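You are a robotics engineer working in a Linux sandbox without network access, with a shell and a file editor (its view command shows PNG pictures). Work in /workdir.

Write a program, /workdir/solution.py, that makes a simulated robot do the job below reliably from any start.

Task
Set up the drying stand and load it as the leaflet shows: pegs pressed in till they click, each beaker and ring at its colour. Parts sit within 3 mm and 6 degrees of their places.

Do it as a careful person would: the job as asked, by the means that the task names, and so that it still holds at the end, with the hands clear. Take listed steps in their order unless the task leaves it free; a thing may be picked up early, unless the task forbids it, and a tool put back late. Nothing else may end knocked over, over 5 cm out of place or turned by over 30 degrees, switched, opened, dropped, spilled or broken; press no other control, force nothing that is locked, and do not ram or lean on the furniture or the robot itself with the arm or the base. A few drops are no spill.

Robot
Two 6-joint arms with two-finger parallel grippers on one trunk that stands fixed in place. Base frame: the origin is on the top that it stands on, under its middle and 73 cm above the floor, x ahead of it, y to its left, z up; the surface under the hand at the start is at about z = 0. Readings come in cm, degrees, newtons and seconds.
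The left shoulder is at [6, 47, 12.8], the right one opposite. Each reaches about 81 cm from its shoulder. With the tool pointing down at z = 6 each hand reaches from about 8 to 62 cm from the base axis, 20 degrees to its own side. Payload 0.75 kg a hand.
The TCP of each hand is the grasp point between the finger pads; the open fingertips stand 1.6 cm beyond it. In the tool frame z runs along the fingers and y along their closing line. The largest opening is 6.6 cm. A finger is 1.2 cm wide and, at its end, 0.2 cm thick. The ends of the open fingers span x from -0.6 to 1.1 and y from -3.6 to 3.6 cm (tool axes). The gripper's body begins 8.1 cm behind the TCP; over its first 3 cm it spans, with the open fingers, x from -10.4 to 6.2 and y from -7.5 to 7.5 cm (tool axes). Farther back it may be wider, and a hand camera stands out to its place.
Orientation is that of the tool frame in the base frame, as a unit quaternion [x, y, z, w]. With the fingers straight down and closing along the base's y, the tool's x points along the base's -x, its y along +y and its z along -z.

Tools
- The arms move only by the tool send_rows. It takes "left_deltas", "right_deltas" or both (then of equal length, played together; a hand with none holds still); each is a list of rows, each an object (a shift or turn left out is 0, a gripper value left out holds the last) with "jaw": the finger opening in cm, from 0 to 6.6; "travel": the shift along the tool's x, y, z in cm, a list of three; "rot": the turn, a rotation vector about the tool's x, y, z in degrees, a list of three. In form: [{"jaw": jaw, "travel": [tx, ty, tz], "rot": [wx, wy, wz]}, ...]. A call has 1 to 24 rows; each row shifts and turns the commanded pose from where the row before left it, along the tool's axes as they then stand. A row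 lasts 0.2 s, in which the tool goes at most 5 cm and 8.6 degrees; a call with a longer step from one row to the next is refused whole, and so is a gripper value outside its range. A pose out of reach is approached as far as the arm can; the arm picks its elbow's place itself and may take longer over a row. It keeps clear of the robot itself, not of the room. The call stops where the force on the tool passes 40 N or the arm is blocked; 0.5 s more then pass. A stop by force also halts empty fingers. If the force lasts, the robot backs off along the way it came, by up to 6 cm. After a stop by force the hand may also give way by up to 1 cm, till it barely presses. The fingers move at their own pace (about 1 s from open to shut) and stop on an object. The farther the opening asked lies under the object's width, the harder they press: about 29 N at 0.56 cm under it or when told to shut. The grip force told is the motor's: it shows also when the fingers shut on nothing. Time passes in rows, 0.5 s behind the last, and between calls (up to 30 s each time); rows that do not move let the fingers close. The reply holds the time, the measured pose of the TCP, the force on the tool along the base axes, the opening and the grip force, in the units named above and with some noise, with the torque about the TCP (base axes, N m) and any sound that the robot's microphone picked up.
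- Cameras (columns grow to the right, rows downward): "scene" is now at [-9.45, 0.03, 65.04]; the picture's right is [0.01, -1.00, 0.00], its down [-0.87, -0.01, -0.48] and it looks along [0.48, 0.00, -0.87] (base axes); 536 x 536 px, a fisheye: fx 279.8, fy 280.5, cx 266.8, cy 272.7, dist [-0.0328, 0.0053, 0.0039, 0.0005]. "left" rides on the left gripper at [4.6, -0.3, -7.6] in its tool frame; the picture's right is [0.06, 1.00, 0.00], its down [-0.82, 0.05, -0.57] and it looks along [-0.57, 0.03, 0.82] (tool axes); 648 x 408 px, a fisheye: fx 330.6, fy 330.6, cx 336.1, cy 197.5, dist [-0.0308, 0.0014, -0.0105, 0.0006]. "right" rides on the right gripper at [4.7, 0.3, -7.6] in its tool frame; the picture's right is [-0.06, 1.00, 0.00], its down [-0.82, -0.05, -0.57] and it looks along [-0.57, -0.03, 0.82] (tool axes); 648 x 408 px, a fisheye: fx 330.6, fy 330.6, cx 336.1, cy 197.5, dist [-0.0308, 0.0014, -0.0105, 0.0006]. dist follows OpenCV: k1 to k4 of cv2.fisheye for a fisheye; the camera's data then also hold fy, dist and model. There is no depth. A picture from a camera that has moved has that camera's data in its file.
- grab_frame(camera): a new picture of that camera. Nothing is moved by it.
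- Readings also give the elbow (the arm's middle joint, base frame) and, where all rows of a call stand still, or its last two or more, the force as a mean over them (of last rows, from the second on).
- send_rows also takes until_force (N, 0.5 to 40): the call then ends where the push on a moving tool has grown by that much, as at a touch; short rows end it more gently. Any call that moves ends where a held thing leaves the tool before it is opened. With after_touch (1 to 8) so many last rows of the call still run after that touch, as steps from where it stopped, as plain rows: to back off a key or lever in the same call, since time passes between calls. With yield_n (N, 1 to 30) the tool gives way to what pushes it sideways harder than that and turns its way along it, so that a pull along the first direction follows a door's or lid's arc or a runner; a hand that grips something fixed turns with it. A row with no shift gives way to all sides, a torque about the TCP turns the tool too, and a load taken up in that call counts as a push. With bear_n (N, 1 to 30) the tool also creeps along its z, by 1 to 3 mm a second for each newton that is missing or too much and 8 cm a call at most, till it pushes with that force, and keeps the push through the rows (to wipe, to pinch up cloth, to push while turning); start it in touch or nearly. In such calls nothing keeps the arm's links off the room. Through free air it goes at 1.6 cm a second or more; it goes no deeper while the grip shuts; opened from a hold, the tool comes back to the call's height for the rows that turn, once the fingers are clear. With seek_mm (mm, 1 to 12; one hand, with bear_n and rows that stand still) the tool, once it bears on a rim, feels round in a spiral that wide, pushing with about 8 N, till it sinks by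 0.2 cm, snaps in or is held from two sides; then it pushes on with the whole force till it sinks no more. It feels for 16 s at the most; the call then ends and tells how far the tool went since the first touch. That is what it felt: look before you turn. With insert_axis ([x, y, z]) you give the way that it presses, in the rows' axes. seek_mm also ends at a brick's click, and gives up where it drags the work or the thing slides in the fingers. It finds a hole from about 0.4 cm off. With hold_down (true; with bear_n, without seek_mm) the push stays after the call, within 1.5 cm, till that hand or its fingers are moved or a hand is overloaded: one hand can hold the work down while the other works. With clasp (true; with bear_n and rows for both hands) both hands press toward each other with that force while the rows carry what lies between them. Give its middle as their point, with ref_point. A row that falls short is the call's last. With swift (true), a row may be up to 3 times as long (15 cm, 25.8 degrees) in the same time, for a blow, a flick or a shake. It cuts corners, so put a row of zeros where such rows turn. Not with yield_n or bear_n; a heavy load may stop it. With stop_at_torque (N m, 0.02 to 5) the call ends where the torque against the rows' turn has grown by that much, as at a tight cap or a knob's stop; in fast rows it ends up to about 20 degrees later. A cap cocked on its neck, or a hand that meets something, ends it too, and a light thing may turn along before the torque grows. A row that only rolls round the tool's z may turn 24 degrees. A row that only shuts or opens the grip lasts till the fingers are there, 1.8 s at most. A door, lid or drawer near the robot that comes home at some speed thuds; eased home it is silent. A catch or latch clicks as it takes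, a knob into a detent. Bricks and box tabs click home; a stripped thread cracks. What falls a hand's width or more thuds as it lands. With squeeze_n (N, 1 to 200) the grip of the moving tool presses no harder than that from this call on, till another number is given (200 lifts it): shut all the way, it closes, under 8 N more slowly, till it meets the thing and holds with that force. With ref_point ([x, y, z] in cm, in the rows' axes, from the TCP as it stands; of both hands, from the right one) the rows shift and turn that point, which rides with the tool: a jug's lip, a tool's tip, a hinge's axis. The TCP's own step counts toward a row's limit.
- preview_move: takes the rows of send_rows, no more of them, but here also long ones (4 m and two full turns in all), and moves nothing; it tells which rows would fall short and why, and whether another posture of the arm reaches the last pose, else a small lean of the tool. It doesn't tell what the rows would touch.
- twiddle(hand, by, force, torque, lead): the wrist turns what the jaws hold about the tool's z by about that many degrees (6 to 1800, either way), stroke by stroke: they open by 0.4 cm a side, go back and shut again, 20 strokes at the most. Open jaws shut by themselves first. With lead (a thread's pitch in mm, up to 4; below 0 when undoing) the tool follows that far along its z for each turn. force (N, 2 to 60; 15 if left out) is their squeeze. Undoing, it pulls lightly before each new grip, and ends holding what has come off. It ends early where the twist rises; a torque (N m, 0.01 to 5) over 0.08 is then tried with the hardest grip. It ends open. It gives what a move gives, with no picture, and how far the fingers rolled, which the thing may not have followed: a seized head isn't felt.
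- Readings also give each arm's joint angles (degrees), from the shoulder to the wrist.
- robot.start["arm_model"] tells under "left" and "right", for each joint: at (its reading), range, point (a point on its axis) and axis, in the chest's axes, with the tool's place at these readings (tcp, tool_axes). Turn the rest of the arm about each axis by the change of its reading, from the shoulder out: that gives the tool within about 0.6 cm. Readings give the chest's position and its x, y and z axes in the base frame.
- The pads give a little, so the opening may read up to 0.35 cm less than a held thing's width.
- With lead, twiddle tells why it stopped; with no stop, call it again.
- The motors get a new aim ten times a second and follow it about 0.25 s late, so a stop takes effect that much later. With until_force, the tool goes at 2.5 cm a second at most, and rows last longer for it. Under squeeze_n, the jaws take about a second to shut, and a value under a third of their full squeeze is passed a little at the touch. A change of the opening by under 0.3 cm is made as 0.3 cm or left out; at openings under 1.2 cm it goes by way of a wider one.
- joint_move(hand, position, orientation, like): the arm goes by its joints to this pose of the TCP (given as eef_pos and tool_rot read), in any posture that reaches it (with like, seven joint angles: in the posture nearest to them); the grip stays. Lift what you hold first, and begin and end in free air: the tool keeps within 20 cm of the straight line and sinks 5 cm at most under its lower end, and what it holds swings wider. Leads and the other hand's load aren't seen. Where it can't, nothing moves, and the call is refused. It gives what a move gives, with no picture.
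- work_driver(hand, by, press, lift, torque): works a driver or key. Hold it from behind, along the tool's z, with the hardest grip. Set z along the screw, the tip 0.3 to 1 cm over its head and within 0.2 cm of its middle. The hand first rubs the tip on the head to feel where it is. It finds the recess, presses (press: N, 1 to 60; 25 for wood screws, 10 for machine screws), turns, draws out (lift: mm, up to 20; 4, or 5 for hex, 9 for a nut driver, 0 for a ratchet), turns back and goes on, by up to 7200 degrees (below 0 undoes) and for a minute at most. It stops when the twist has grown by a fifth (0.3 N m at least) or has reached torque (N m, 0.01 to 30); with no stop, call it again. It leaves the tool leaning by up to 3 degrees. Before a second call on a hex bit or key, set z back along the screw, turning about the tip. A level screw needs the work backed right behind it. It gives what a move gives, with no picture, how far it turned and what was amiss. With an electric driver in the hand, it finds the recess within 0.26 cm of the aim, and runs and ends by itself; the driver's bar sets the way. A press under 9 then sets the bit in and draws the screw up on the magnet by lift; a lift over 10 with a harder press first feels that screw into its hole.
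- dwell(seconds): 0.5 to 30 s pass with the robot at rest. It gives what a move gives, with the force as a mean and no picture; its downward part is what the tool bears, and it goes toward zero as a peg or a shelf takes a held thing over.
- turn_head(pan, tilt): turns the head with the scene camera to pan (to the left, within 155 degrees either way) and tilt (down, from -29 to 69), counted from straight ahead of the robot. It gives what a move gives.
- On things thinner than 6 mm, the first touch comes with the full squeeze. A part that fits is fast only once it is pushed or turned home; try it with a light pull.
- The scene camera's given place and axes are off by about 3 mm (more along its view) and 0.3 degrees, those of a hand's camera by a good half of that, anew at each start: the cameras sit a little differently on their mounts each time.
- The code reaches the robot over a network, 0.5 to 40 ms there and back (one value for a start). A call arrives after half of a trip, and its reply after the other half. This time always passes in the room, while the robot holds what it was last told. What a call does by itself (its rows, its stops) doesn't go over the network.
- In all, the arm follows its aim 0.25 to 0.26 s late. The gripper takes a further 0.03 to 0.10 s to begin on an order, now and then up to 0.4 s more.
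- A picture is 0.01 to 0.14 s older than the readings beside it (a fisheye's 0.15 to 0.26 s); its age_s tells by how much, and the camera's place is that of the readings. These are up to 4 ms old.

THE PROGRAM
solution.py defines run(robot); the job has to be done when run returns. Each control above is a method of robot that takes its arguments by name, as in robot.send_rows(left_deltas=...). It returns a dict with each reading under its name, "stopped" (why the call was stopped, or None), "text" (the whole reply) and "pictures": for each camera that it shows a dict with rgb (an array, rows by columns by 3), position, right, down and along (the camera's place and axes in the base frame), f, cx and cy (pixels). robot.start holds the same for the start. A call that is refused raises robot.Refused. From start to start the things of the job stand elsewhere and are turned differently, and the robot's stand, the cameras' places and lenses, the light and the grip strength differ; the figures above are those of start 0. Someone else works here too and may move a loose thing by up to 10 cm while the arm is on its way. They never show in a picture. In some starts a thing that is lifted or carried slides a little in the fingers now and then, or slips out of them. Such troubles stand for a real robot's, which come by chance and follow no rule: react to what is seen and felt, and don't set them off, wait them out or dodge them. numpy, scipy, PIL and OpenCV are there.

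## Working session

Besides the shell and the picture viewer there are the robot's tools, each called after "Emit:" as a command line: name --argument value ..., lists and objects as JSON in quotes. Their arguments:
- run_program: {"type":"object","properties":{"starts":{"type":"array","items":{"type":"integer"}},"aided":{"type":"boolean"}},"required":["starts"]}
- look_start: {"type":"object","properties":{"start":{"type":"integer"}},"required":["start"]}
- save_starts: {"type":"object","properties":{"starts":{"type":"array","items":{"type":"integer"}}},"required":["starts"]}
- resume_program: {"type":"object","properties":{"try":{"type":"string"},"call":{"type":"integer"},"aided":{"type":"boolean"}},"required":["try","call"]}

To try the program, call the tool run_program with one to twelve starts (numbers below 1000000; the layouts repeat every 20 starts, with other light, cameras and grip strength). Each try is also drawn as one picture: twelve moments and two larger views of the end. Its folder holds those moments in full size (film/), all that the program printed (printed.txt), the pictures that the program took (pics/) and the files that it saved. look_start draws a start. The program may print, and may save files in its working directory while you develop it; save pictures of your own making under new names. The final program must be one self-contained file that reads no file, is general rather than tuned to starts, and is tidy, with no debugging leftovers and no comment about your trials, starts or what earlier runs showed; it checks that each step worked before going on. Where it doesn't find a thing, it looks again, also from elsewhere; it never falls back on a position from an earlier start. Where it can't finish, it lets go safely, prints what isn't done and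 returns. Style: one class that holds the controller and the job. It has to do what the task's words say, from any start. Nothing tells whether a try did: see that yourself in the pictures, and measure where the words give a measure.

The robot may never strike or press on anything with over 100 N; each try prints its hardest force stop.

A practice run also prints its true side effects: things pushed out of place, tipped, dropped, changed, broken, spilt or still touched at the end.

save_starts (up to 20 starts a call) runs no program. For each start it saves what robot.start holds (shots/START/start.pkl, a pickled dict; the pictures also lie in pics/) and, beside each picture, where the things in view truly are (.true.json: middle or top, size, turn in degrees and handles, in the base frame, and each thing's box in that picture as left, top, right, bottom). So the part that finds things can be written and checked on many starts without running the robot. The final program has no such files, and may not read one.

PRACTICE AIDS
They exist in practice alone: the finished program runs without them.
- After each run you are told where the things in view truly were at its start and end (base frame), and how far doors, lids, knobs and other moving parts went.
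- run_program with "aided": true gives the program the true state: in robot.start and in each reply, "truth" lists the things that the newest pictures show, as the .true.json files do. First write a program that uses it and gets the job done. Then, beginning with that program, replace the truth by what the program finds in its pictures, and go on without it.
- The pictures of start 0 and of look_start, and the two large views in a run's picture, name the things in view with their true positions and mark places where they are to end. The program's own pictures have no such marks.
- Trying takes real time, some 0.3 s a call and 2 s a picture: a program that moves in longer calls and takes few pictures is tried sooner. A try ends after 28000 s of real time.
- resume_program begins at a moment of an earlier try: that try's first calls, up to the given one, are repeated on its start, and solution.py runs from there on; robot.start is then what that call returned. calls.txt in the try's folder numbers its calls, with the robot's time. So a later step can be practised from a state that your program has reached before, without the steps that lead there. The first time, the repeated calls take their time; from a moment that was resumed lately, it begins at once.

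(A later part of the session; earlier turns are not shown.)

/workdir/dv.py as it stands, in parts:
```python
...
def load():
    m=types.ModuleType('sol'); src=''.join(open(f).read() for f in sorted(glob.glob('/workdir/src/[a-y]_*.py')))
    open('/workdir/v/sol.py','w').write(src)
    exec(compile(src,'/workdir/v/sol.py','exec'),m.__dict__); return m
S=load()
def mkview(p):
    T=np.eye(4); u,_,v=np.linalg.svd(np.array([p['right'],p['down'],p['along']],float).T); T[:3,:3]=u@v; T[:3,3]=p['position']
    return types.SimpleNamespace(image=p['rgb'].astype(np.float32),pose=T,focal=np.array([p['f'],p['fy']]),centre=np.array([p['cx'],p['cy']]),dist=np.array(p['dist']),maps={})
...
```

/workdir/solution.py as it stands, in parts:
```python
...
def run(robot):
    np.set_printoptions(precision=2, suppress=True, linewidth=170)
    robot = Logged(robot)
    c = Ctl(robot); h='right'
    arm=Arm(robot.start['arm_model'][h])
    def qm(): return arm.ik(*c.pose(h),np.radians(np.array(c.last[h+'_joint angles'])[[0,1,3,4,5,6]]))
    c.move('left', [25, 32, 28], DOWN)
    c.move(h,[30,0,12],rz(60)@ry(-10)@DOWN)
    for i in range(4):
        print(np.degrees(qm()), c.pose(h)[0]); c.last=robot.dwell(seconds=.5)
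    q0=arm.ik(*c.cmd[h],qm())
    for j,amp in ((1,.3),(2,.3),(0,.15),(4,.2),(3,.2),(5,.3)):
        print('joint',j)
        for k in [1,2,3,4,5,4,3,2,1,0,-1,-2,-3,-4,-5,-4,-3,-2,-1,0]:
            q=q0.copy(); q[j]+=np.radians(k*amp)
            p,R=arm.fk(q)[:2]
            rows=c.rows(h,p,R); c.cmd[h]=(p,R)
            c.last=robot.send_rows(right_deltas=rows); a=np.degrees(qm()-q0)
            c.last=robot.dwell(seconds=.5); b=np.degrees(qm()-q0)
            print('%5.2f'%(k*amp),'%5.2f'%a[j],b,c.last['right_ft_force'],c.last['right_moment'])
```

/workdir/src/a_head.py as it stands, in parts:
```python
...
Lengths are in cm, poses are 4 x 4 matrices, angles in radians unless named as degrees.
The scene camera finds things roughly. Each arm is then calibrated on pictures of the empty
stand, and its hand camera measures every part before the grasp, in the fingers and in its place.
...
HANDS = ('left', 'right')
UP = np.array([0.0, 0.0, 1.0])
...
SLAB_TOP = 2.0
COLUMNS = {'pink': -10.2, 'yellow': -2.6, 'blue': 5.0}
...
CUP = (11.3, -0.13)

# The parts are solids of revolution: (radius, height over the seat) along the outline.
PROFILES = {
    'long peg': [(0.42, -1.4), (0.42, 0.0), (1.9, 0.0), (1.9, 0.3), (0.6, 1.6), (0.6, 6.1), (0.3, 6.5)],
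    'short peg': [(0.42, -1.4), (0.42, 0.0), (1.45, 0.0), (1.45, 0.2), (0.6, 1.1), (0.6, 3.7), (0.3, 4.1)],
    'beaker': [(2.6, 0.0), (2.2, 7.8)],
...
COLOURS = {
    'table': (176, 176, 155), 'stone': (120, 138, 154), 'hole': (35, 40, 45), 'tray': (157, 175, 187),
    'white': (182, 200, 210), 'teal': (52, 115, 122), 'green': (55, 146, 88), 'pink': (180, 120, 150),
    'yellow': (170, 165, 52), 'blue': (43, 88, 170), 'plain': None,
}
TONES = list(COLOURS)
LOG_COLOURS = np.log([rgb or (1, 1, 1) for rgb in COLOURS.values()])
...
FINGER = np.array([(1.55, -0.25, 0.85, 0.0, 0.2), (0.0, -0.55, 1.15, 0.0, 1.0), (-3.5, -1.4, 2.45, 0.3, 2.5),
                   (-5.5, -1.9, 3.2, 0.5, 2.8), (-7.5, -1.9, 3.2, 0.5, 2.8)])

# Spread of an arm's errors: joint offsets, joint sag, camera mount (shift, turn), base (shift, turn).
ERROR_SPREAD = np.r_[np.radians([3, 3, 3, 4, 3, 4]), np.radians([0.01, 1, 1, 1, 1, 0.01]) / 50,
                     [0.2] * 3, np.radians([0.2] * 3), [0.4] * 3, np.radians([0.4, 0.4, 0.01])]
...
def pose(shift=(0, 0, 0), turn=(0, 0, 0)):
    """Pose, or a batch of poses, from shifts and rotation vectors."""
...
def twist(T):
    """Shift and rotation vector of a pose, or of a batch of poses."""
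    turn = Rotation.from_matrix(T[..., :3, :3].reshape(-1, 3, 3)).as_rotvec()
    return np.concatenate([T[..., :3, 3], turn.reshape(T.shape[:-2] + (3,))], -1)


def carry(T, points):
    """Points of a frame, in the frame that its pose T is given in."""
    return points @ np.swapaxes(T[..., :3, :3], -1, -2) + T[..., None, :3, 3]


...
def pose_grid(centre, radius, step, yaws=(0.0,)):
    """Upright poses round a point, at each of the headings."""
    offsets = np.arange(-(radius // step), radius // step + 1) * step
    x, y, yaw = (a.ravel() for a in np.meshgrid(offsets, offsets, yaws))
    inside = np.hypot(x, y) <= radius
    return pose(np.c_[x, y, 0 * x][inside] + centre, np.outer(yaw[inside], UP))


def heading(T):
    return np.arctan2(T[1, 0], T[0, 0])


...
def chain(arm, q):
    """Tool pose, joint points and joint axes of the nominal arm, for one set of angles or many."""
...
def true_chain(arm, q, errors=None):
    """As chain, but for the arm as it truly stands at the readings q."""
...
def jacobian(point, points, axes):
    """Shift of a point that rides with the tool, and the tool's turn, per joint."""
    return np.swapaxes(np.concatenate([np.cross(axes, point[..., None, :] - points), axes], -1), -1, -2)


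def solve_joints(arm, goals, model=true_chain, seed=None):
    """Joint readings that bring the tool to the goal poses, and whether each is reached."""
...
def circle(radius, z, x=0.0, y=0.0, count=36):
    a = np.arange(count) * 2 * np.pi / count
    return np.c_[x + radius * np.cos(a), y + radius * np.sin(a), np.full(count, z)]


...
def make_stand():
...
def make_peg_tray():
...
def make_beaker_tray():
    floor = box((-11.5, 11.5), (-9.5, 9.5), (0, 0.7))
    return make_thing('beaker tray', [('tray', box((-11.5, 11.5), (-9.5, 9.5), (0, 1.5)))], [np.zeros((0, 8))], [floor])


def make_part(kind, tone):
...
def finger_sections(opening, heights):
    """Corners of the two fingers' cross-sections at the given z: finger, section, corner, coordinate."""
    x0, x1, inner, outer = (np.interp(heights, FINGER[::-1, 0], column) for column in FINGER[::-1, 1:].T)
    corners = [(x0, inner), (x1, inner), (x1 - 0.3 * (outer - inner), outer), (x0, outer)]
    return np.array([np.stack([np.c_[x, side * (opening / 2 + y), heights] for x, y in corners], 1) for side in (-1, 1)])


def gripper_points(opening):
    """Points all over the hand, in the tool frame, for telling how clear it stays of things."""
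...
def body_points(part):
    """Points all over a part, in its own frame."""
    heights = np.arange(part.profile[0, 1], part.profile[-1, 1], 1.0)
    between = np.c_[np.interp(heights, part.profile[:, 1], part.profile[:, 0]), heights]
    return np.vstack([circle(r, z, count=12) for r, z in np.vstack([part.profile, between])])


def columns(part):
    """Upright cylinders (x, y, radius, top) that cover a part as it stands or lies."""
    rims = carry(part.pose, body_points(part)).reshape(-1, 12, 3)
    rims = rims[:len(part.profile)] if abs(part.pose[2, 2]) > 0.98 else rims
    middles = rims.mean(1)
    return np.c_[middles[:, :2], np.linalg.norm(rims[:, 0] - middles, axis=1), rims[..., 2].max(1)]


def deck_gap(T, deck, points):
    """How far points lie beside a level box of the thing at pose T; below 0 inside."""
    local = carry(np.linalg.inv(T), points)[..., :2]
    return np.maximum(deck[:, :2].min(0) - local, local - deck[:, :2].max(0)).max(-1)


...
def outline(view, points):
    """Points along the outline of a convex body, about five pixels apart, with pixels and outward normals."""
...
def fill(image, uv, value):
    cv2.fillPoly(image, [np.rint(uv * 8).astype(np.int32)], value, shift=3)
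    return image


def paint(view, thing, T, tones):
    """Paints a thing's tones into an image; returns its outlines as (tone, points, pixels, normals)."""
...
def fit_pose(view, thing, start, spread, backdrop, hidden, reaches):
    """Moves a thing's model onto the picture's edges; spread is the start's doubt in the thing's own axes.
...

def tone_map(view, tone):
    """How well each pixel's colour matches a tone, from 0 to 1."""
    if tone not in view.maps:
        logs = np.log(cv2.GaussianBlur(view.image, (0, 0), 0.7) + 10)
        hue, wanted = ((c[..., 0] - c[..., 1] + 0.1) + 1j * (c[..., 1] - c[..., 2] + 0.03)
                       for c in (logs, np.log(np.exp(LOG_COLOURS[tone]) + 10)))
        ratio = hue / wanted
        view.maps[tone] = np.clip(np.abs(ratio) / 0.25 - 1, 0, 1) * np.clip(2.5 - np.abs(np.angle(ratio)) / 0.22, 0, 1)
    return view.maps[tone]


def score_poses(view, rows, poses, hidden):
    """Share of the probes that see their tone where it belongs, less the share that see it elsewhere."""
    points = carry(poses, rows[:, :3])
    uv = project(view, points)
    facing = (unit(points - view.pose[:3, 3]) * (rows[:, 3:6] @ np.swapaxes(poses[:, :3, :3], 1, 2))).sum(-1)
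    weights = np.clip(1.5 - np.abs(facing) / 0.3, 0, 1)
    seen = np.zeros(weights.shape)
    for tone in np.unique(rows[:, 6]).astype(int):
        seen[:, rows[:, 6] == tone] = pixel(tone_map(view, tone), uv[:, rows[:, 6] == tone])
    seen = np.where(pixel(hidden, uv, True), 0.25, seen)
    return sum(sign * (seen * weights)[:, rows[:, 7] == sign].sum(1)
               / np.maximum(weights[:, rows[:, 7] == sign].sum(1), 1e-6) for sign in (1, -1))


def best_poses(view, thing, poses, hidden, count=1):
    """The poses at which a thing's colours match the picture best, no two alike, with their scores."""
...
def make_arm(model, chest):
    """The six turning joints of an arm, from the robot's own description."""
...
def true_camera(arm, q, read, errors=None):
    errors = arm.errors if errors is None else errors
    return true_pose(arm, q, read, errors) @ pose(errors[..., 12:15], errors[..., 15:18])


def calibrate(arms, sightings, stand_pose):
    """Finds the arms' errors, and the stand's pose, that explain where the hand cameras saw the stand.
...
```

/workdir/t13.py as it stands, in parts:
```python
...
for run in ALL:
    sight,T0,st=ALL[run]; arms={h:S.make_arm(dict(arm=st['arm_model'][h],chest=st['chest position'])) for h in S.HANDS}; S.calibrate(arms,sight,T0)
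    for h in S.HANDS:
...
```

View /workdir/v/a.png

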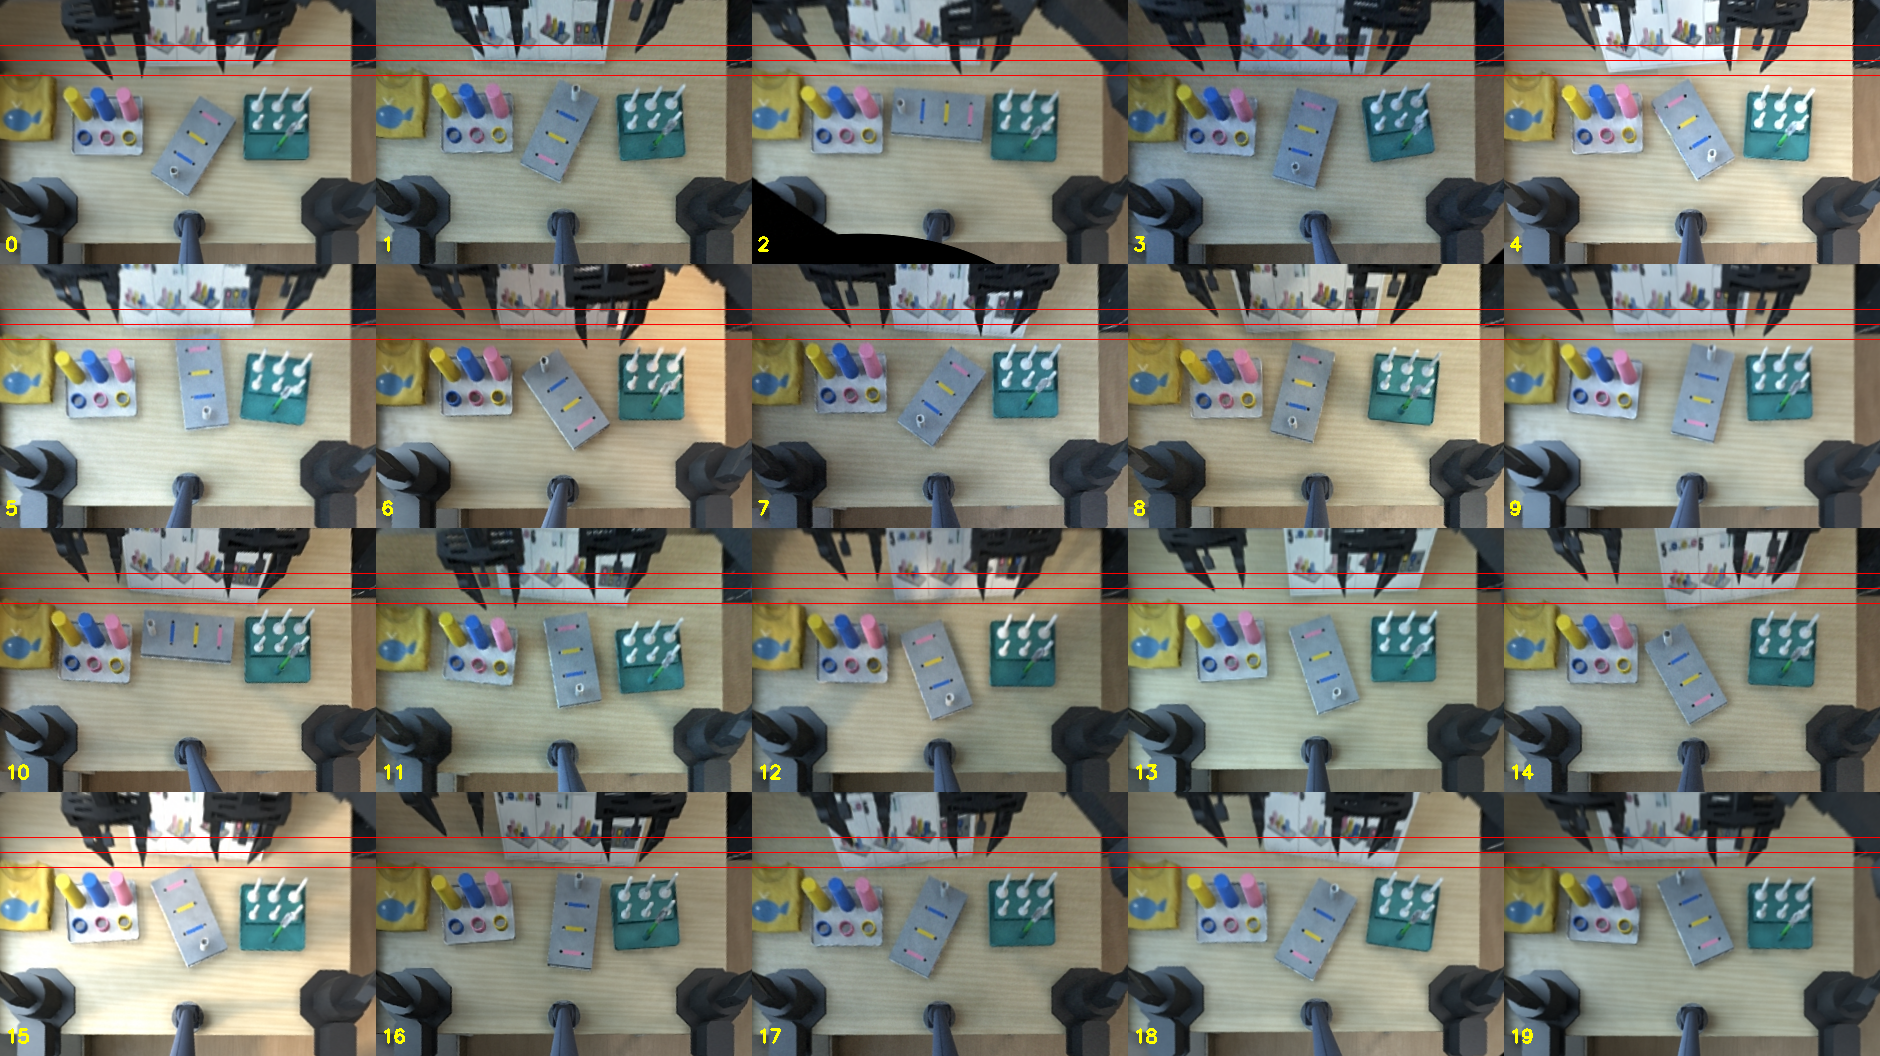

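```bash
cd /workdir && python3 - <<'E'
s=open('src/a_head.py').read()
a=s.index('def tone_map'); b=s.index('def score_poses')
s=s[:a]+'''def tone_map(view, tone):
    """How well each pixel's colour matches a tone, from 0 to 1."""
    if tone not in view.maps:
        logs = np.log(cv2.GaussianBlur(view.image, (0, 0), 0.7) + 10)
        hue, wanted = ((c[..., 0] - c[..., 1] + 0.1) + 1j * (c[..., 1] - c[..., 2] + 0.03)
                       for c in (logs, np.log(np.exp(LOG_COLOURS[tone]) + 10)))
        if TONES[tone] == 'white':
            blue = np.clip(view.image[::4, ::4, 2], 0, 255).astype(np.uint8)
            around = cv2.resize(cv2.medianBlur(blue, 11 if view.camera == 'scene' else 41), logs.shape[1::-1])
            match = (logs[..., 2] - np.log(around + 10.0)) / 0.15, 2.5 - np.abs(hue) / 0.14
        else:
            match = np.abs(hue / wanted) / 0.25 - 1, 2.5 - np.abs(np.angle(hue / wanted)) / 0.22
        view.maps[tone] = np.clip(match[0], 0, 1) * np.clip(match[1], 0, 1)
    return view.maps[tone]


'''+s[b:]
s=s.replace('''# Spread of an arm's errors''','''PAD = np.array([0.3, 0.0, 0.0])  # the middle of the pads, in the tool frame
FULL_OPENING = 6.6

# How each kind is held: the height of the grasp over its seat, its width there, the opening
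# to come and go with, the squeeze (N), and the least tilt of the fingers against its axis (degrees).
GRASPS = {
    'long peg': SimpleNamespace(height=4.3, width=1.2, opening=3.6, squeeze=200, least_tilt=0),
    'short peg': SimpleNamespace(height=3.0, width=1.2, opening=3.6, squeeze=200, least_tilt=0),
    'beaker': SimpleNamespace(height=6.3, width=4.55, opening=6.4, squeeze=14, least_tilt=0),
    'ring': SimpleNamespace(height=1.85, width=4.5, opening=6.0, squeeze=14, least_tilt=0),
    'brush': SimpleNamespace(height=5.6, width=1.16, opening=3.6, squeeze=200, least_tilt=40),
}

# Friction lets each joint rest this far to either side of its command.
PLAY = np.radians([0.2, 0.7, 0.25, 0.2, 0.2, 0.25])

# Spread of an arm's errors''')
open('src/a_head.py','w').write(s)
E
cat > src/b_ctl.py <<'E'


class DryingStand:
    """Controller and job."""

    def __init__(self, robot):
        self.robot, self.now = robot, robot.start
        self.arms = {hand: make_arm(robot.start['arm_model'][hand], robot.start['chest position']) for hand in HANDS}
        for hand, arm in self.arms.items():
            arm.command, arm.load, arm.hold = self.joints(hand), None, None
        self.gains = {camera: np.ones(3, np.float32) for camera in ('scene', *HANDS)}
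        self.scene_fix = np.eye(4)
        self.stand, self.peg_tray, self.beaker_tray = make_stand(), make_peg_tray(), make_beaker_tray()
        self.supports = [self.beaker_tray, self.peg_tray, self.stand]
        self.parts = [make_part(kind, 'white') for kind in ('long peg', 'short peg') for _ in COLUMNS]
        self.parts += [make_part(kind, colour) for kind in ('beaker', 'ring') for colour in COLUMNS]
        self.parts.append(make_part('brush', 'green'))

    # ------------------------------------------------------------ readings

    def joints(self, hand):
        """The joint readings, made finer with the reading of the tool's place."""
        arm = self.arms[hand]
        q = np.radians(self.now[f'{hand}_joint angles'])[arm.used]
        tool, points, axes = chain(arm, q)
        J = jacobian(tool[:3, 3], points, axes)[:3]
        return q + J.T @ np.linalg.solve(J @ J.T + 10 * np.eye(3), self.now[f'{hand}_eef_pos'] - tool[:3, 3])

    def tool(self, hand):
        """The tool's true pose."""
        return true_chain(self.arms[hand], self.joints(hand))[0]

    def opening(self, hand):
        return self.now[f'{hand}_opening']

    # ------------------------------------------------------------ moving

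    def send(self, hand, commands, jaw=None, pace=1.0, rest=0, **options):
        """Leads the joints' commands through a path. Gives the reason if the robot stopped it early."""
        arm, rows = self.arms[hand], []
        for command in commands:
            way = chain(arm, np.linspace(arm.command, command, 9))[0]
            moves = twist(np.linalg.inv(way[:-1]) @ way[1:]).reshape(8, 2, 3)
            count = int(8 * (np.linalg.norm(moves, axis=2).max(0) / [4.5, np.radians(8)]).max() / pace) + 1
            way = chain(arm, np.linspace(arm.command, command, count + 1))[0]
            rows += [{'travel': move[:3].tolist(), 'rot': np.degrees(move[3:]).tolist()}
                     for move in twist(np.linalg.inv(way[:-1]) @ way[1:])]
            arm.command = command
        rows += [{'travel': [0, 0, 0]} for _ in range(rest)]
        if jaw is not None:
            rows[0]['jaw'] = float(jaw)
        for first in range(0, len(rows), 24):
            self.now = self.robot.send_rows(**{f'{hand}_deltas': rows[first:first + 24]}, **options)
            if self.now['stopped']:
                break
        q = self.joints(hand)
        arm.command = q if self.now['stopped'] else q + np.clip(arm.command - q, -PLAY, PLAY)
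        if arm.load:
            arm.load.pose = self.tool(hand) @ arm.hold
        return self.now['stopped']

    def follow(self, hand, path, **options):
        """Moves the joints through a path, leading each by its play in the way that it goes."""
        q, commands = self.joints(hand), []
        lead = self.arms[hand].command - q
        for goal in path:
            lead = np.where(np.abs(goal - q) > PLAY / 2, np.sign(goal - q) * PLAY, lead)
            commands.append(goal + lead)
            q = goal
        return self.send(hand, commands, **options)

    def line(self, hand, goal):
        """Joint path that takes the tool straight to a pose."""
        start = self.tool(hand)
        way = twist(np.linalg.inv(start) @ goal)
        shares = np.linspace(0, 1, int(np.linalg.norm(way[:3]) / 1.5) + 2)[1:, None]
        return solve_joints(self.arms[hand], start @ pose(shares * way[:3], shares * way[3:]), seed=self.joints(hand))[0]

    def settle(self, hand, point, target, tolerance=0.06, tries=6):
        """Brings a point of the tool frame onto a target in small steps of the three big joints."""
        arm = self.arms[hand]
        for _ in range(tries):
            q = self.joints(hand)
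            tool, points, axes = true_chain(arm, q)
            miss = target - carry(tool, point)[0]
            print('   settle', miss * 10, np.degrees(arm.command - q))
            if np.linalg.norm(miss * [1, 1, 0.4]) < tolerance:
                break
            J = jacobian(target - miss, points, axes)[:3, :3]
            step = np.r_[np.linalg.solve(J.T @ J + np.eye(3), J.T @ miss), 0, 0, 0]
            going = np.abs(step) > PLAY / 8
            self.send(hand, [np.where(going, q + step + np.sign(step) * PLAY, arm.command)], rest=1)
            moved = going & ((self.joints(hand) - q) * np.sign(step) > PLAY / 8)
            arm.command = np.where(moved, self.joints(hand) + np.sign(step) * PLAY, arm.command)

    def clearance(self, points, ignore=None):
        """How far each set of points stays from all that is known to be there."""
        x, y, z = np.moveaxis(points.astype(np.float32), -1, 0)
        loads = [arm.load for arm in self.arms.values()]
        posts = [[(-4, 0, 6, 100)], [(*carry(self.stand.pose, np.r_[CUP, 0])[0, :2], 1.2, 5.4)]]
        posts += [columns(part) for part in self.parts
                  if part.pose is not None and not any(part is other for other in (ignore, *loads))]
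        gaps = np.minimum(z + 0.6, 50 + 0.4 * z - x)
        for px, py, radius, top in np.vstack(posts).astype(np.float32):
            gaps = np.minimum(gaps, np.maximum(np.hypot(x - px, y - py) - radius, z - top))
        for support in self.supports:
            for deck in support.decks:
                gaps = np.minimum(gaps, np.maximum(deck_gap(support.pose, deck, points), z - deck[:, 2].max() + 0.6))
        return gaps.min(-1)

    def travel(self, hand, goal, jaw=None, margin=1.5):
        """Goes to the joint readings goal, no higher than it takes to pass over everything."""
        arm = self.arms[hand]
        shape = gripper_points(max(self.opening(hand), jaw or 0))[::2]
        if arm.load:
            shape = np.vstack([shape, carry(arm.hold, body_points(arm.load))])
        ends = np.array([self.joints(hand), goal])
        tools = true_chain(arm, ends)[0]
        lowest = carry(tools, shape)[..., 2].min(1)
        reaches = np.linalg.norm((tools[:, :3, 3] - arm.points[0])[:, :2], axis=1)
        for level in np.arange(lowest.min(), 22, 1.5):
            raised = ends - np.outer(np.maximum(level - lowest, 0) / reaches, np.eye(6)[1])
            gaps = self.clearance(carry(true_chain(arm, np.linspace(*raised, 20))[0], shape))
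            if gaps.min() >= min(margin, gaps[0], gaps[-1]) - 0.05 and gaps.min() > 0.6:
                break
        else:
            raised = ends - np.outer(np.maximum(22 - lowest, 0) / reaches, np.eye(6)[1])
        return self.follow(hand, [*raised, goal], jaw=jaw, rest=2)

    def park(self, hand):
        side = np.sign(self.arms[hand].points[0, 1])
        goal = pose((24, 36 * side, 27), (0, np.pi, 0))
        self.travel(hand, solve_joints(self.arms[hand], goal)[0])

    # ------------------------------------------------------------ looking

    def look(self, camera):
        """Takes a picture; the view holds the camera's true pose and the pixels that it is blind at."""
        picture = self.robot.grab_frame(camera=camera)['pictures'][camera]
        axes = np.transpose([picture['right'], picture['down'], picture['along']])
        view = SimpleNamespace(camera=camera, image=picture['rgb'] * self.gains[camera], maps={},
                               read=pose(picture['position'], Rotation.from_matrix(axes).as_rotvec()),
                               focal=np.array([picture['f'], picture['fy']]), dist=np.array(picture['dist']),
                               centre=np.array([picture['cx'], picture['cy']]))
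        blind = np.ones(view.image.shape[:2], np.uint8)
        cv2.circle(blind, view.centre.astype(int).tolist(), int(view.focal[0]), 0, -1)
        if camera == 'scene':
            view.pose = self.scene_fix @ view.read
        else:
            view.q, view.tool = self.joints(camera), self.tool(camera)
            view.pose = true_camera(self.arms[camera], view.q, view.read)
            for finger in finger_sections(self.opening(camera), FINGER[:, 0]):
                fill(blind, outline(view, carry(view.tool, finger.reshape(-1, 3)))[1], 1)
        view.blind = cv2.dilate(blind, np.ones((9, 9))) > 0
        return view

    def layers(self, view, thing):
        """What lies behind a thing in a view, as tones, and the pixels at which it would be hidden."""
        loads = [arm.load for arm in self.arms.values()]

        def distance(one):
            if any(one is load for load in loads):
                return -5
            return 500 if one.decks or one.pose is None else np.linalg.norm((one.pose - view.pose)[:2, 3])

        backdrop, front = (np.zeros(view.blind.shape, np.uint8) for _ in range(2))
        for other in sorted(self.supports + self.parts, key=distance, reverse=True):
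            if other is not thing and other.pose is not None:
                paint(view, other, other.pose, front if distance(other) < distance(thing) - 1.5 else backdrop)
        return backdrop, view.blind | (cv2.dilate(front, np.ones((5, 5))) > 0)

    def measure(self, view, thing, spread, poses=None, count=3, reaches=(8, 5, 3, 2)):
        """The best fit of a thing to a view: from its known pose, and from the likeliest of the given poses."""
        backdrop, hidden = self.layers(view, thing)
        starts = [] if thing.pose is None else [thing.pose]
        if poses is not None:
            starts += [start for start, score in best_poses(view, thing, poses, hidden, count) if score > 0.2]
        fits = [fit_pose(view, thing, start, spread, backdrop, hidden, reaches) for start in starts]
        return max(fits, key=lambda fit: fit.share * np.sqrt(fit.count), default=NO_FIT)

    def balance(self, view):
        """Takes out a camera's colour cast, by the stand's grey."""
        tones = np.zeros(view.blind.shape, np.uint8)
        paint(view, self.stand, self.stand.pose, tones)
        greys = view.image[(tones == TONES.index('stone')) & ~view.blind]
        change = np.divide(COLOURS['stone'], np.median(greys, 0)).astype(np.float32)
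        self.gains[view.camera] = self.gains[view.camera] * change / change.mean()
        view.image, view.maps = view.image * change / change.mean(), {}

    def height_under(self, points):
        """Height of what things at these points would rest on."""
        heights = np.zeros(len(points))
        for support in self.supports:
            for deck in support.decks if support.pose is not None else ():
                heights = np.maximum(heights, deck[:, 2].max() * (deck_gap(support.pose, deck, points) < 0))
        return heights

    def survey(self):
        """Finds the stand, the trays and the parts with the scene camera."""
        self.now = self.robot.turn_head(pan=0, tilt=58)
        view = self.look('scene')
        for support, yaw_step in ((self.stand, 5), (self.peg_tray, 6)):
            poses = np.vstack([pose_grid((32, y, 0), 20, 1.0, np.radians(np.arange(0, 360, yaw_step))) for y in (-26, 0, 26)])
            fit = self.measure(view, support, ON_LEVEL, poses, reaches=(4, 2, 2))
            print(support.name, fit.share, fit.count, fit.pose[:3, 3], np.degrees(heading(fit.pose)))
            support.pose = fit.pose
            self.balance(view)
        for part, socket in zip(self.parts[:6] + self.parts[-1:], SOCKETS):
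            part.pose = self.peg_tray.pose @ pose(socket)
        for part in self.parts[6:-1]:
            fit = self.measure(view, part, ON_LEVEL, pose_grid((32, 0, 0.7), 48, 0.4), count=6, reaches=(3, 2))
            print(part.name, fit.share, fit.count, fit.pose[:3, 3])
            part.pose = fit.pose
        places = np.array([part.pose[:3, 3] for part in self.parts[6:-1]]) * [1, 1, 0]
        long_way = np.linalg.svd(places - places.mean(0))[2][0]
        self.beaker_tray.pose = pose(places.mean(0), np.arctan2(long_way[1], long_way[0]) * UP)
        fit = self.measure(view, self.beaker_tray, ON_LEVEL, reaches=(4, 2, 2))
        print('tray', fit.share, fit.count, fit.pose[:3, 3], np.degrees(heading(fit.pose)))
        self.beaker_tray.pose = fit.pose
        return view

    def viewpoint(self, hand, target, distance, swing=0, tilt=0, margin=4.0):
        """Joint readings at which the hand camera sees a target well, as near the asked view as can be."""
        arm = self.arms[hand]
        swings, tilts, backs = (a.ravel() for a in np.meshgrid(np.arange(-120, 121, 15), np.arange(-10, 51, 10), (0, 3, 6)))
        bearing = np.arctan2(*(target - arm.points[0])[1::-1])
        goals = (pose(target, np.outer(bearing + np.radians(swings), UP)) @ leaning(tilts)
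                 @ pose(np.outer(distance + backs, (0.26, 0, -0.966)) - CAMERA))
        q, reached = solve_joints(arm, goals)
        costs = np.abs(swings - swing) / 30 + np.abs(tilts - tilt) / 10 + backs / 3 + self.strain(arm, q, reached)
        for best in np.argsort(costs)[:np.isfinite(costs).sum()]:
            if self.clearance(carry(goals[best], gripper_points(FULL_OPENING))) > margin:
                return q[best]
        return None

    @staticmethod
    def strain(arm, q, reached):
        """A cost for postures near the arm's limits, endless beyond them."""
        lowest = np.maximum(arm.limits[:, 0], np.radians([-180, -180, 22, -120, 12, -180]))
        room = np.degrees(np.minimum(q - lowest, arm.limits[:, 1] - q)).min(-1)
        return np.where(reached & (room > 3), np.maximum(1 - room / 20, 0) ** 2 * 4, np.inf)

    def calibrate_arms(self, scene):
        """Looks at the empty stand from several sides with each hand, and learns how the arms truly stand."""
        sightings, first_pose = [], self.stand.pose
        for hand, other in zip(HANDS, HANDS[::-1]):
            self.park(other)
            for along, distance, swing, tilt in CALIBRATION_VIEWS:
                known = sum(seen.hand == hand for seen in sightings)
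                target = carry(self.stand.pose, np.array([along, 0, SLAB_TOP]))[0]
                goal = self.viewpoint(hand, target, distance, swing, tilt, margin=5 if known < 2 else 3)
                self.travel(hand, goal, margin=5 if known < 2 else 3)
                view = self.look(hand)
                poses = pose_grid(self.stand.pose[:3, 3], 9, 0.5, heading(self.stand.pose) + np.radians(np.arange(-20, 21, 2.5)))
                fit = self.measure(view, self.stand, (2, 2, 2, 0.1, 0.1, 0.1), poses, 1, (16, 12, 8, 5, 3, 2))
                print(hand, 'calib', fit.share, fit.count, twist(np.linalg.inv(self.stand.pose) @ fit.pose) * [10, 10, 10, 57, 57, 57])
                if fit.share < 0.65 or fit.count < 80:
                    continue
                sightings.append(SimpleNamespace(hand=hand, q=view.q, read=view.read, information=fit.information,
                                                 stand=np.linalg.inv(view.pose) @ fit.pose))
                self.stand.pose, misfits = calibrate(self.arms, sightings, first_pose)
                view.pose = true_camera(self.arms[hand], view.q, view.read)
                self.balance(view)
            print(np.array(misfits), self.arms[hand].errors / ERROR_SPREAD)
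        self.scene_fix = self.stand.pose @ np.linalg.inv(first_pose)
        for thing in self.supports[:2] + self.parts:
            thing.pose = self.scene_fix @ thing.pose

    def inspect(self, hand, tray, parts):
        """Measures a tray and its parts from above."""
        self.travel(hand, self.viewpoint(hand, tray.pose[:3, 3] + 3 * UP, 26))
        view = self.look(hand)
        for thing in [tray, *parts]:
            fit = self.measure(view, thing, ON_LEVEL, None if thing is tray else pose_grid(thing.pose[:3, 3], 2.5, 0.25))
            print(thing.name, 'inspect %.2f' % fit.share, fit.count, fit.pose[:3, 3], (fit.pose - thing.pose)[:3, 3])
            if fit.share > 0.6:
                thing.pose = fit.pose
E
python3 - <<'E'
s=open('/workdir/src/a_head.py').read()
s=s.replace('''# The parts are solids''','''# The peg tray's sockets, in its own frame: three long pegs, three short pegs and the brush.
SOCKETS = [(x, y, 2.3) for y in (6.0, 0.0) for x in (-6.5, 0.0, 6.5)] + [(0.0, -7.0, 0.7)]

# The parts are solids''')
s=s.replace('''FULL_OPENING = 6.6
''','''CAMERA = np.array([4.6, 0.0, -7.6])
FULL_OPENING = 6.6
''')
s=s.replace('''# Friction lets''','''# Views for calibrating: place along the stand, distance, swing about the upright and tilt (degrees).
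CALIBRATION_VIEWS = [(0, 26, 0, 10), (-3, 22, 45, 0), (-2, 21, 90, 20), (-6, 19, 30, 30), (2, 24, 0, 40),
                     (3, 20, -45, 20), (-3, 22, -90, 0), (-5, 18, -30, 0)]

# Doubt about a pose before it is fitted to a picture: shifts and turns in the thing's own axes.
ON_LEVEL = (1.0, 1.0, 0.03, 0.002, 0.002, 0.1)
NO_FIT = SimpleNamespace(pose=None, share=0.0, count=0)

# Friction lets''')
s=s.replace('''def heading(T):''','''def leaning(degrees):
    """Poses of a tool that points down and leans toward +x, its camera trailing."""
    return pose(turn=np.multiply.outer(np.pi - np.radians(degrees), (0, 1, 0)))


def heading(T):''')
open('/workdir/src/a_head.py','w').write(s)
E
cat > /workdir/src/z_dev.py <<'E'


class Logged:
    def __init__(s, robot):
        import pickle
        s._r = robot; s.start = robot.start; s.Refused = robot.Refused
        s._f = open('log.pkl', 'wb'); s._n = 0; s.truth = robot.start.get('truth')
        s._put('start', {}, robot.start)
    def _put(s, name, kw, r):
        import pickle
        d = {k: v for k, v in r.items() if k != 'pictures'}
        d['pictures'] = {c: {k: v for k, v in p.items() if k != 'rgb'} for c, p in r.get('pictures', {}).items()}
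        pickle.dump((s._n, name, kw, d), s._f); s._f.flush()
    def __getattr__(s, name):
        f = getattr(s._r, name)
        def call(**kw):
            r = f(**kw); s._n += 1
            s._put(name, kw, r)
            if r.get('truth'): s.truth = r['truth']
            if name == 'grab_frame': print(f'[{s._n} {kw["camera"]}]')
            else:
                extra = [l for l in r['text'].split('\n') if not l.startswith(('time', 'left', 'right', 'chest', 'head'))]
                if extra or r['stopped']: print(f'[{s._n}]', r['stopped'], extra)
            return r
        return call


def _instrument(job, robot):
    import pickle
    out = open('fits.pkl', 'wb'); plain = job.measure
    def measure(view, thing, *a, **k):
        fit = plain(view, thing, *a, **k)
        state = {i: (None if t.pose is None else t.pose.copy()) for i, t in enumerate(job.supports + job.parts)}
        index = [i for i, t in enumerate(job.supports + job.parts) if t is thing][0]
        loads = {h: [i for i, t in enumerate(job.supports + job.parts) if t is arm.load] for h, arm in job.arms.items()}
        pickle.dump(dict(call=view.call, view={k_: v for k_, v in vars(view).items() if k_ not in ('image', 'maps', 'blind')}, blind=np.packbits(view.blind),
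                         gains=job.gains[view.camera], index=index, state=state, loads=loads, fit=vars(fit), spread=a[0] if a else None), out); out.flush()
        return fit
    job.measure = measure; plain_look = job.look
    def look(camera):
        view = plain_look(camera); view.call = robot._n
        return view
    job.look = look


def run(robot):
    np.set_printoptions(precision=2, suppress=True, linewidth=190)
    robot = Logged(robot)
    job = DryingStand(robot)
    _instrument(job, robot)
    EXPERIMENT(job, robot)
E
cat > /workdir/exp_a.py <<'E'


def EXPERIMENT(job, robot):
    scene = job.survey()
    job.calibrate_arms(scene)
    job.inspect('right', job.peg_tray, job.parts[:6] + job.parts[-1:])
    rng = np.random.default_rng(0)
    h = 'right'
    for k in range(6):
        T = pose(job.stand.pose[:3, 3] + [rng.uniform(-8, 8), rng.uniform(-10, 0), 14], UP * rng.uniform(0, 1.5)) @ leaning(rng.uniform(0, 25))
        job.travel(h, solve_joints(job.arms[h], T)[0])
        print('after travel', (T - job.tool(h))[:3, 3] * 10)
        T = pose(-3 * UP) @ T
        job.follow(h, job.line(h, T), pace=0.4, rest=1)
        job.settle(h, np.array([0.3, 0, 4.0]), carry(T, np.array([0.3, 0, 4.0]))[0], 0.04, 8)
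    job.park('right')
    job.inspect('left', job.beaker_tray, job.parts[6:-1])
E
cd /workdir && cat > build.sh <<'E'
#!/bin/bash
# build.sh final | build.sh dev [experiment file]
cd /workdir
if [ "$1" = final ]; then cat src/[a-y]_*.py src/zz_run.py > solution.py; else cat src/[a-y]_*.py src/z_dev.py ${2:-exp_full.py} > solution.py; fi
python3 -m py_compile solution.py && wc -l solution.py
E
chmod +x build.sh && ./build.sh dev exp_a.py
cat > fake.py <<'E'
"""kinematic dry run without pictures: catches coding errors before a try"""
from dv import *
class Fake:
    class Refused(Exception): pass
    def __init__(s,i):
        s.start=pickle.load(open(f'/workdir/shots/{i}/start.pkl','rb')); s.now={k:v for k,v in s.start.items() if k!='pictures'}; s.now['stopped']=None; s.now['text']=''
        s.arms={h:S.make_arm(s.start['arm_model'][h],s.start['chest position']) for h in S.HANDS}; s.q={h:s.arms[h].rest.copy() for h in S.HANDS}; s.rows=0; s.calls=0
    def turn_head(s,**k): return dict(s.now)
    def dwell(s,**k): return dict(s.now)
    def grab_frame(s,camera): return dict(pictures={camera:s.start['pictures'][camera]},text='',stopped=None)
    def send_rows(s,**k):
        s.calls+=1
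        for h in S.HANDS:
            rows=k.get(h+'_deltas',[]); assert len(rows)<=24
            for r in rows:
                t=np.array(r.get('travel',[0,0,0]),float); w=np.array(r.get('rot',[0,0,0]),float); assert np.linalg.norm(t)<=5 and np.linalg.norm(w)<=8.6,(t,w)
                T=S.chain(s.arms[h],s.q[h])[0]@S.pose(t,np.radians(w)); s.q[h],ok=S.solve_joints(s.arms[h],T,S.chain,s.q[h]); s.rows+=1
                if not ok: print('UNREACHED',np.degrees(s.q[h]))
                if 'jaw' in r: s.now[h+'_opening']=r['jaw']
            T=S.chain(s.arms[h],s.q[h])[0]; s.now[h+'_eef_pos']=T[:3,3].tolist(); s.now[h+'_joint angles']=np.insert(np.degrees(s.q[h]),2,0).tolist()
        return dict(s.now)
if __name__=='__main__':
    for i in map(int,sys.argv[1:]):
        r=Fake(i); job=S.DryingStand(r); t=time.time(); job.survey(); print(time.time()-t)
        for h in S.HANDS:
            for al,d,sw,ti in S.CALIBRATION_VIEWS:
                t=time.time(); g=job.viewpoint(h,S.carry(job.stand.pose,np.array([al,0,2.]))[0],d,sw,ti,3); t1=time.time(); job.travel(h,g)
                print(h,np.degrees(g),job.tool(h)[:3,3],'%.2f %.2f'%(t1-t,time.time()-t1),r.rows)
            job.park(h)
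E
python3 fake.py 3
```

```text
832 solution.py
stand 0.9096774193548387 141 [28.68  3.53 -0.  ] 164.19217306740134
peg tray 0.9019607843137255 46 [ 33.35 -26.58  -0.  ] -80.99773333471443
pink beaker 0.75 12 [36.88 23.29  0.7 ]
yellow beaker 0.7333333333333333 11 [37.89 38.56  0.7 ]
blue beaker 1.0 16 [37.06 30.64  0.7 ]
pink ring 0.7916666666666666 19 [28.88 31.23  0.7 ]
yellow ring 0.8695652173913043 20 [28.54 24.18  0.7 ]
blue ring 0.8260869565217391 19 [29.33 38.51  0.7 ]
tray 0.8333333333333334 30 [33.55 31.47  0.  ] -93.4241988110508
3.148665428161621
left [62.46  8.96 86.7   0.   74.39 -0.05] [26.18  8.03 18.18] 0.04 0.01 12
left [60.91 30.5  59.5   0.03 90.03 45.85] [30.67  3.08 15.13] 0.04 0.01 23
left [ 74.16  34.44  58.95 -19.4   91.33 103.66] [26.02  0.42 13.13] 0.04 0.01 34
left [ 68.9   14.03  99.57 -27.04  46.25  56.51] [29.59  4.69 11.59] 0.04 0.01 46
left [ 49.86 -12.5  132.9   39.78  29.46 -59.3 ] [24.71 15.3  13.2 ] 0.03 0.01 59
left [ 53.44  10.62  98.06  18.95  61.41 -64.41] [27.28  8.58 12.38] 0.03 0.01 68
left [ 58.77  32.57  56.    -0.05  91.44 -91.29] [32.45  3.19 15.14] 0.04 0.01 79
left [ 58.45  36.35  56.83  -0.02  86.86 -30.09] [33.53  2.38 10.99] 0.04 0.01 91
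right [65.83 21.94 67.77 -0.   80.33 -0.05] [26.39 -1.03 18.12] 0.03 0.01 120
right [ 57.28  32.67  57.16   7.71  83.85 -50.95] [32.78 -0.6  14.74] 0.03 0.01 130
right [ 51.38  40.01  49.13  19.93  89.92 -87.32] [34.63 -0.44 13.12] 0.03 0.01 139
right [ 49.48  19.54  91.22  25.57  48.46 -53.98] [34.57 -3.87 11.65] 0.04 0.01 150
right [ 78.99   0.47 118.55 -35.88  28.81  52.91] [19.81 -4.92 13.29] 0.03 0.01 161
right [ 78.67  25.31  75.83 -17.49  67.99  59.74] [21.77  2.49 12.29] 0.03 0.01 170
right [69.85 42.97 38.91 -9.93 96.63 80.74] [28.32  3.42 14.69] 0.03 0.01 179
right [60.83 48.7  34.32  0.02 97.01 30.  ] [33.55  2.06 11.23] 0.03 0.01 189
```

Emit:
run_program --starts '[3]' --aided true

```text
start 3: the program ran to its end; ended at 132 s after 101 calls; force stops 0; side effects: none; picture: runs/005_start3/film.png
truly, at the start (base frame, cm): stone drying stand base middle [28.9, 2.8, 2.7], turned 164.0 degrees; pink beaker middle [37.2, 22.5, 4.6], turned -94.0 degrees; pink beaker ring middle [29.3, 30.6, 1.5], turned -94.0 degrees; yellow beaker middle [38.1, 37.7, 4.6], turned -94.0 degrees; yellow beaker ring middle [28.8, 23.5, 1.5], turned -94.0 degrees; blue beaker middle [37.7, 30.1, 4.6], turned -94.0 degrees; blue beaker ring middle [29.7, 37.8, 1.5], turned -94.0 degrees; small green brush middle [26.4, -28.3, 6.8], turned -81.0 degrees; long drying peg middle [38.3, -19.9, 4.8], turned -81.0 degrees; short drying peg middle [32.3, -20.8, 3.6], turned -81.0 degrees; long drying peg middle [39.2, -26.4, 4.8], turned -81.0 degrees; short drying peg middle [33.3, -27.3, 3.6], turned -81.0 degrees; long drying peg middle [40.2, -32.8, 4.8], turned -81.0 degrees; short drying peg middle [34.3, -33.7, 3.6], turned -81.0 degrees; teal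 peg tray middle [33.3, -27.3, 1.7], turned -81.0 degrees; white beaker tray middle [33.5, 30.4, 0.7], turned -94.0 degrees
truly, at the end (base frame, cm): stone drying stand base middle [28.9, 2.8, 2.7], turned 164.0 degrees; pink beaker middle [37.2, 22.5, 4.6], turned -94.0 degrees; pink beaker ring middle [29.3, 30.6, 1.5], turned -94.0 degrees; yellow beaker middle [38.1, 37.7, 4.6], turned -94.0 degrees; yellow beaker ring middle [28.8, 23.5, 1.5], turned -94.0 degrees; blue beaker middle [37.7, 30.1, 4.6], turned -94.0 degrees; blue beaker ring middle [29.7, 37.8, 1.5], turned -94.0 degrees; small green brush middle [26.4, -28.3, 6.8], turned -81.0 degrees; long drying peg middle [38.3, -19.9, 4.8], turned -81.0 degrees; short drying peg middle [32.3, -20.8, 3.6], turned -81.0 degrees; long drying peg middle [39.2, -26.4, 4.8], turned -81.0 degrees; short drying peg middle [33.3, -27.3, 3.6], turned -81.0 degrees; long drying peg middle [40.2, -32.8, 4.8], turned -81.0 degrees; short drying peg middle [34.3, -33.7, 3.6], turned -81.0 degrees; white beaker tray middle [33.5, 30.4, 0.7], turned -94.0 degrees; yellow t-shirt middle [38.3, 53.5, 1.1], its own corners (two of the hem, then the upper outer ends) [[49.3, 56.3, 1.3], [49.2, 48.7, 0.8], [41.3, 46.9, 0.9], [41.3, 59.8, 1.1]], the middle of its top edge [49.5, 54.0, 0.9], 28% lying open
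65] [-0.2  -0.7   0.25  0.17 -0.2   0.22]
   settle [-0.41 -1.2  -2.89] [ 0.2  -0.7  -0.25 -0.01 -0.2   0.22]
   settle [-0.34  0.1   1.83] [0.2  0.7  0.25 0.09 0.2  0.25]
   settle [-0.05  0.58 -1.37] [ 0.2  -0.7   0.25  0.09 -0.16  0.25]
   settle [-0.95 -1.96 -2.85] [ 0.2   0.7  -0.25  0.11 -0.2   0.05]
after travel [-2.71  1.45  1.46]
   settle [-0.59 -1.43 -3.73] [ 0.2   0.7   0.25 -0.2  -0.02  0.25]
   settle [-0.51 -0.22  0.49] [-0.2   0.7   0.25 -0.18  0.12  0.25]
   settle [0.26 0.03 1.38] [ 0.2  -0.7   0.25 -0.19  0.16  0.15]
   settle [ 0.88 -0.45  1.28] [ 0.11 -0.7   0.25 -0.19  0.11  0.05]
   settle [ 0.73 -0.51 -0.82] [-0.2  -0.7   0.1  -0.19  0.2   0.05]
   settle [0.22 0.74 0.29] [-0.2   0.7  -0.07 -0.2   0.2  -0.05]
   settle [0.32 0.75 0.38] [ 0.2   0.69 -0.25 -0.2   0.2   0.15]
   settle [0.3  0.66 0.39] [ 0.18  0.69 -0.25 -0.17  0.2   0.15]
after travel [3.27 0.38 1.62]
   settle [ 1.11 -0.84 -1.83] [-0.13  0.7   0.17 -0.16 -0.13 -0.07]
   settle [-0.94 -0.75  0.77] [-0.2   0.7   0.17 -0.16  0.17 -0.07]
   settle [ 0.49 -0.59  1.2 ] [ 0.2  -0.7   0.25 -0.05  0.06  0.03]
   settle [-0.05  1.86  2.12] [-0.2  -0.7   0.25  0.2   0.2  -0.25]
   settle [1.24 0.02 0.97] [ 0.2  -0.7  -0.25  0.08  0.14 -0.15]
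   settle [-0.44 -0.86 -1.55] [-0.2  -0.66 -0.25  0.11  0.09 -0.25]
   settle [-0.62  0.68 -0.82] [-0.1  -0.64  0.25  0.11 -0.04 -0.15]
   settle [-0.79 -1.28 -1.36] [ 0.2   0.7  -0.25 -0.   -0.2  -0.15]
after travel [ 0.2   0.8  -2.25]
   settle [ 1.66 -1.61 -2.11] [-0.12  0.7   0.05 -0.01  0.2   0.15]
   settle [1.41 0.87 1.08] [-0.2   0.7   0.25  0.01  0.2  -0.05]
   settle [-0.53  1.47  1.42] [-0.2   0.59 -0.25  0.11  0.1  -0.25]
   settle [-0.52 -0.17 -0.12] [ 0.2   0.59 -0.25  0.12  0.08 -0.15]
   settle [0.98 0.87 2.11] [ 0.2   0.53  0.25  0.11  0.2  -0.25]
   settle [-0.71 -0.29 -1.16] [-0.2  -0.7  -0.25  0.    0.09 -0.05]
   settle [-0.43 -0.42 -0.64] [ 0.2   0.7   0.25  0.11  0.09 -0.25]
   settle [-0.02 -0.42 -0.34] [ 0.2   0.69  0.25  0.1   0.13 -0.25]
[101 left]
beaker tray inspect 0.96 66 [33.27 30.81 -0.  ] [-0.45 -0.3  -0.  ]
pink beaker inspect 0.85 45 [36.95 22.89  0.69] [-0.28 -0.05 -0.01]
yellow beaker inspect 0.60 26 [37.97 38.02  0.7 ] [-0.6  -0.52 -0.  ]
blue beaker inspect 0.48 26 [37.32 30.49  0.7 ] [ 0.01  0.11 -0.  ]
pink ring inspect 0.63 50 [29.13 30.89  0.7 ] [ 0.08  0.03 -0.  ]
yellow ring inspect 0.93 57 [28.67 23.73  0.7 ] [-0.06  0.   -0.  ]
blue ring inspect 0.95 38 [29.52 38.21  0.7 ] [-0.02  0.11 -0.  ]
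```

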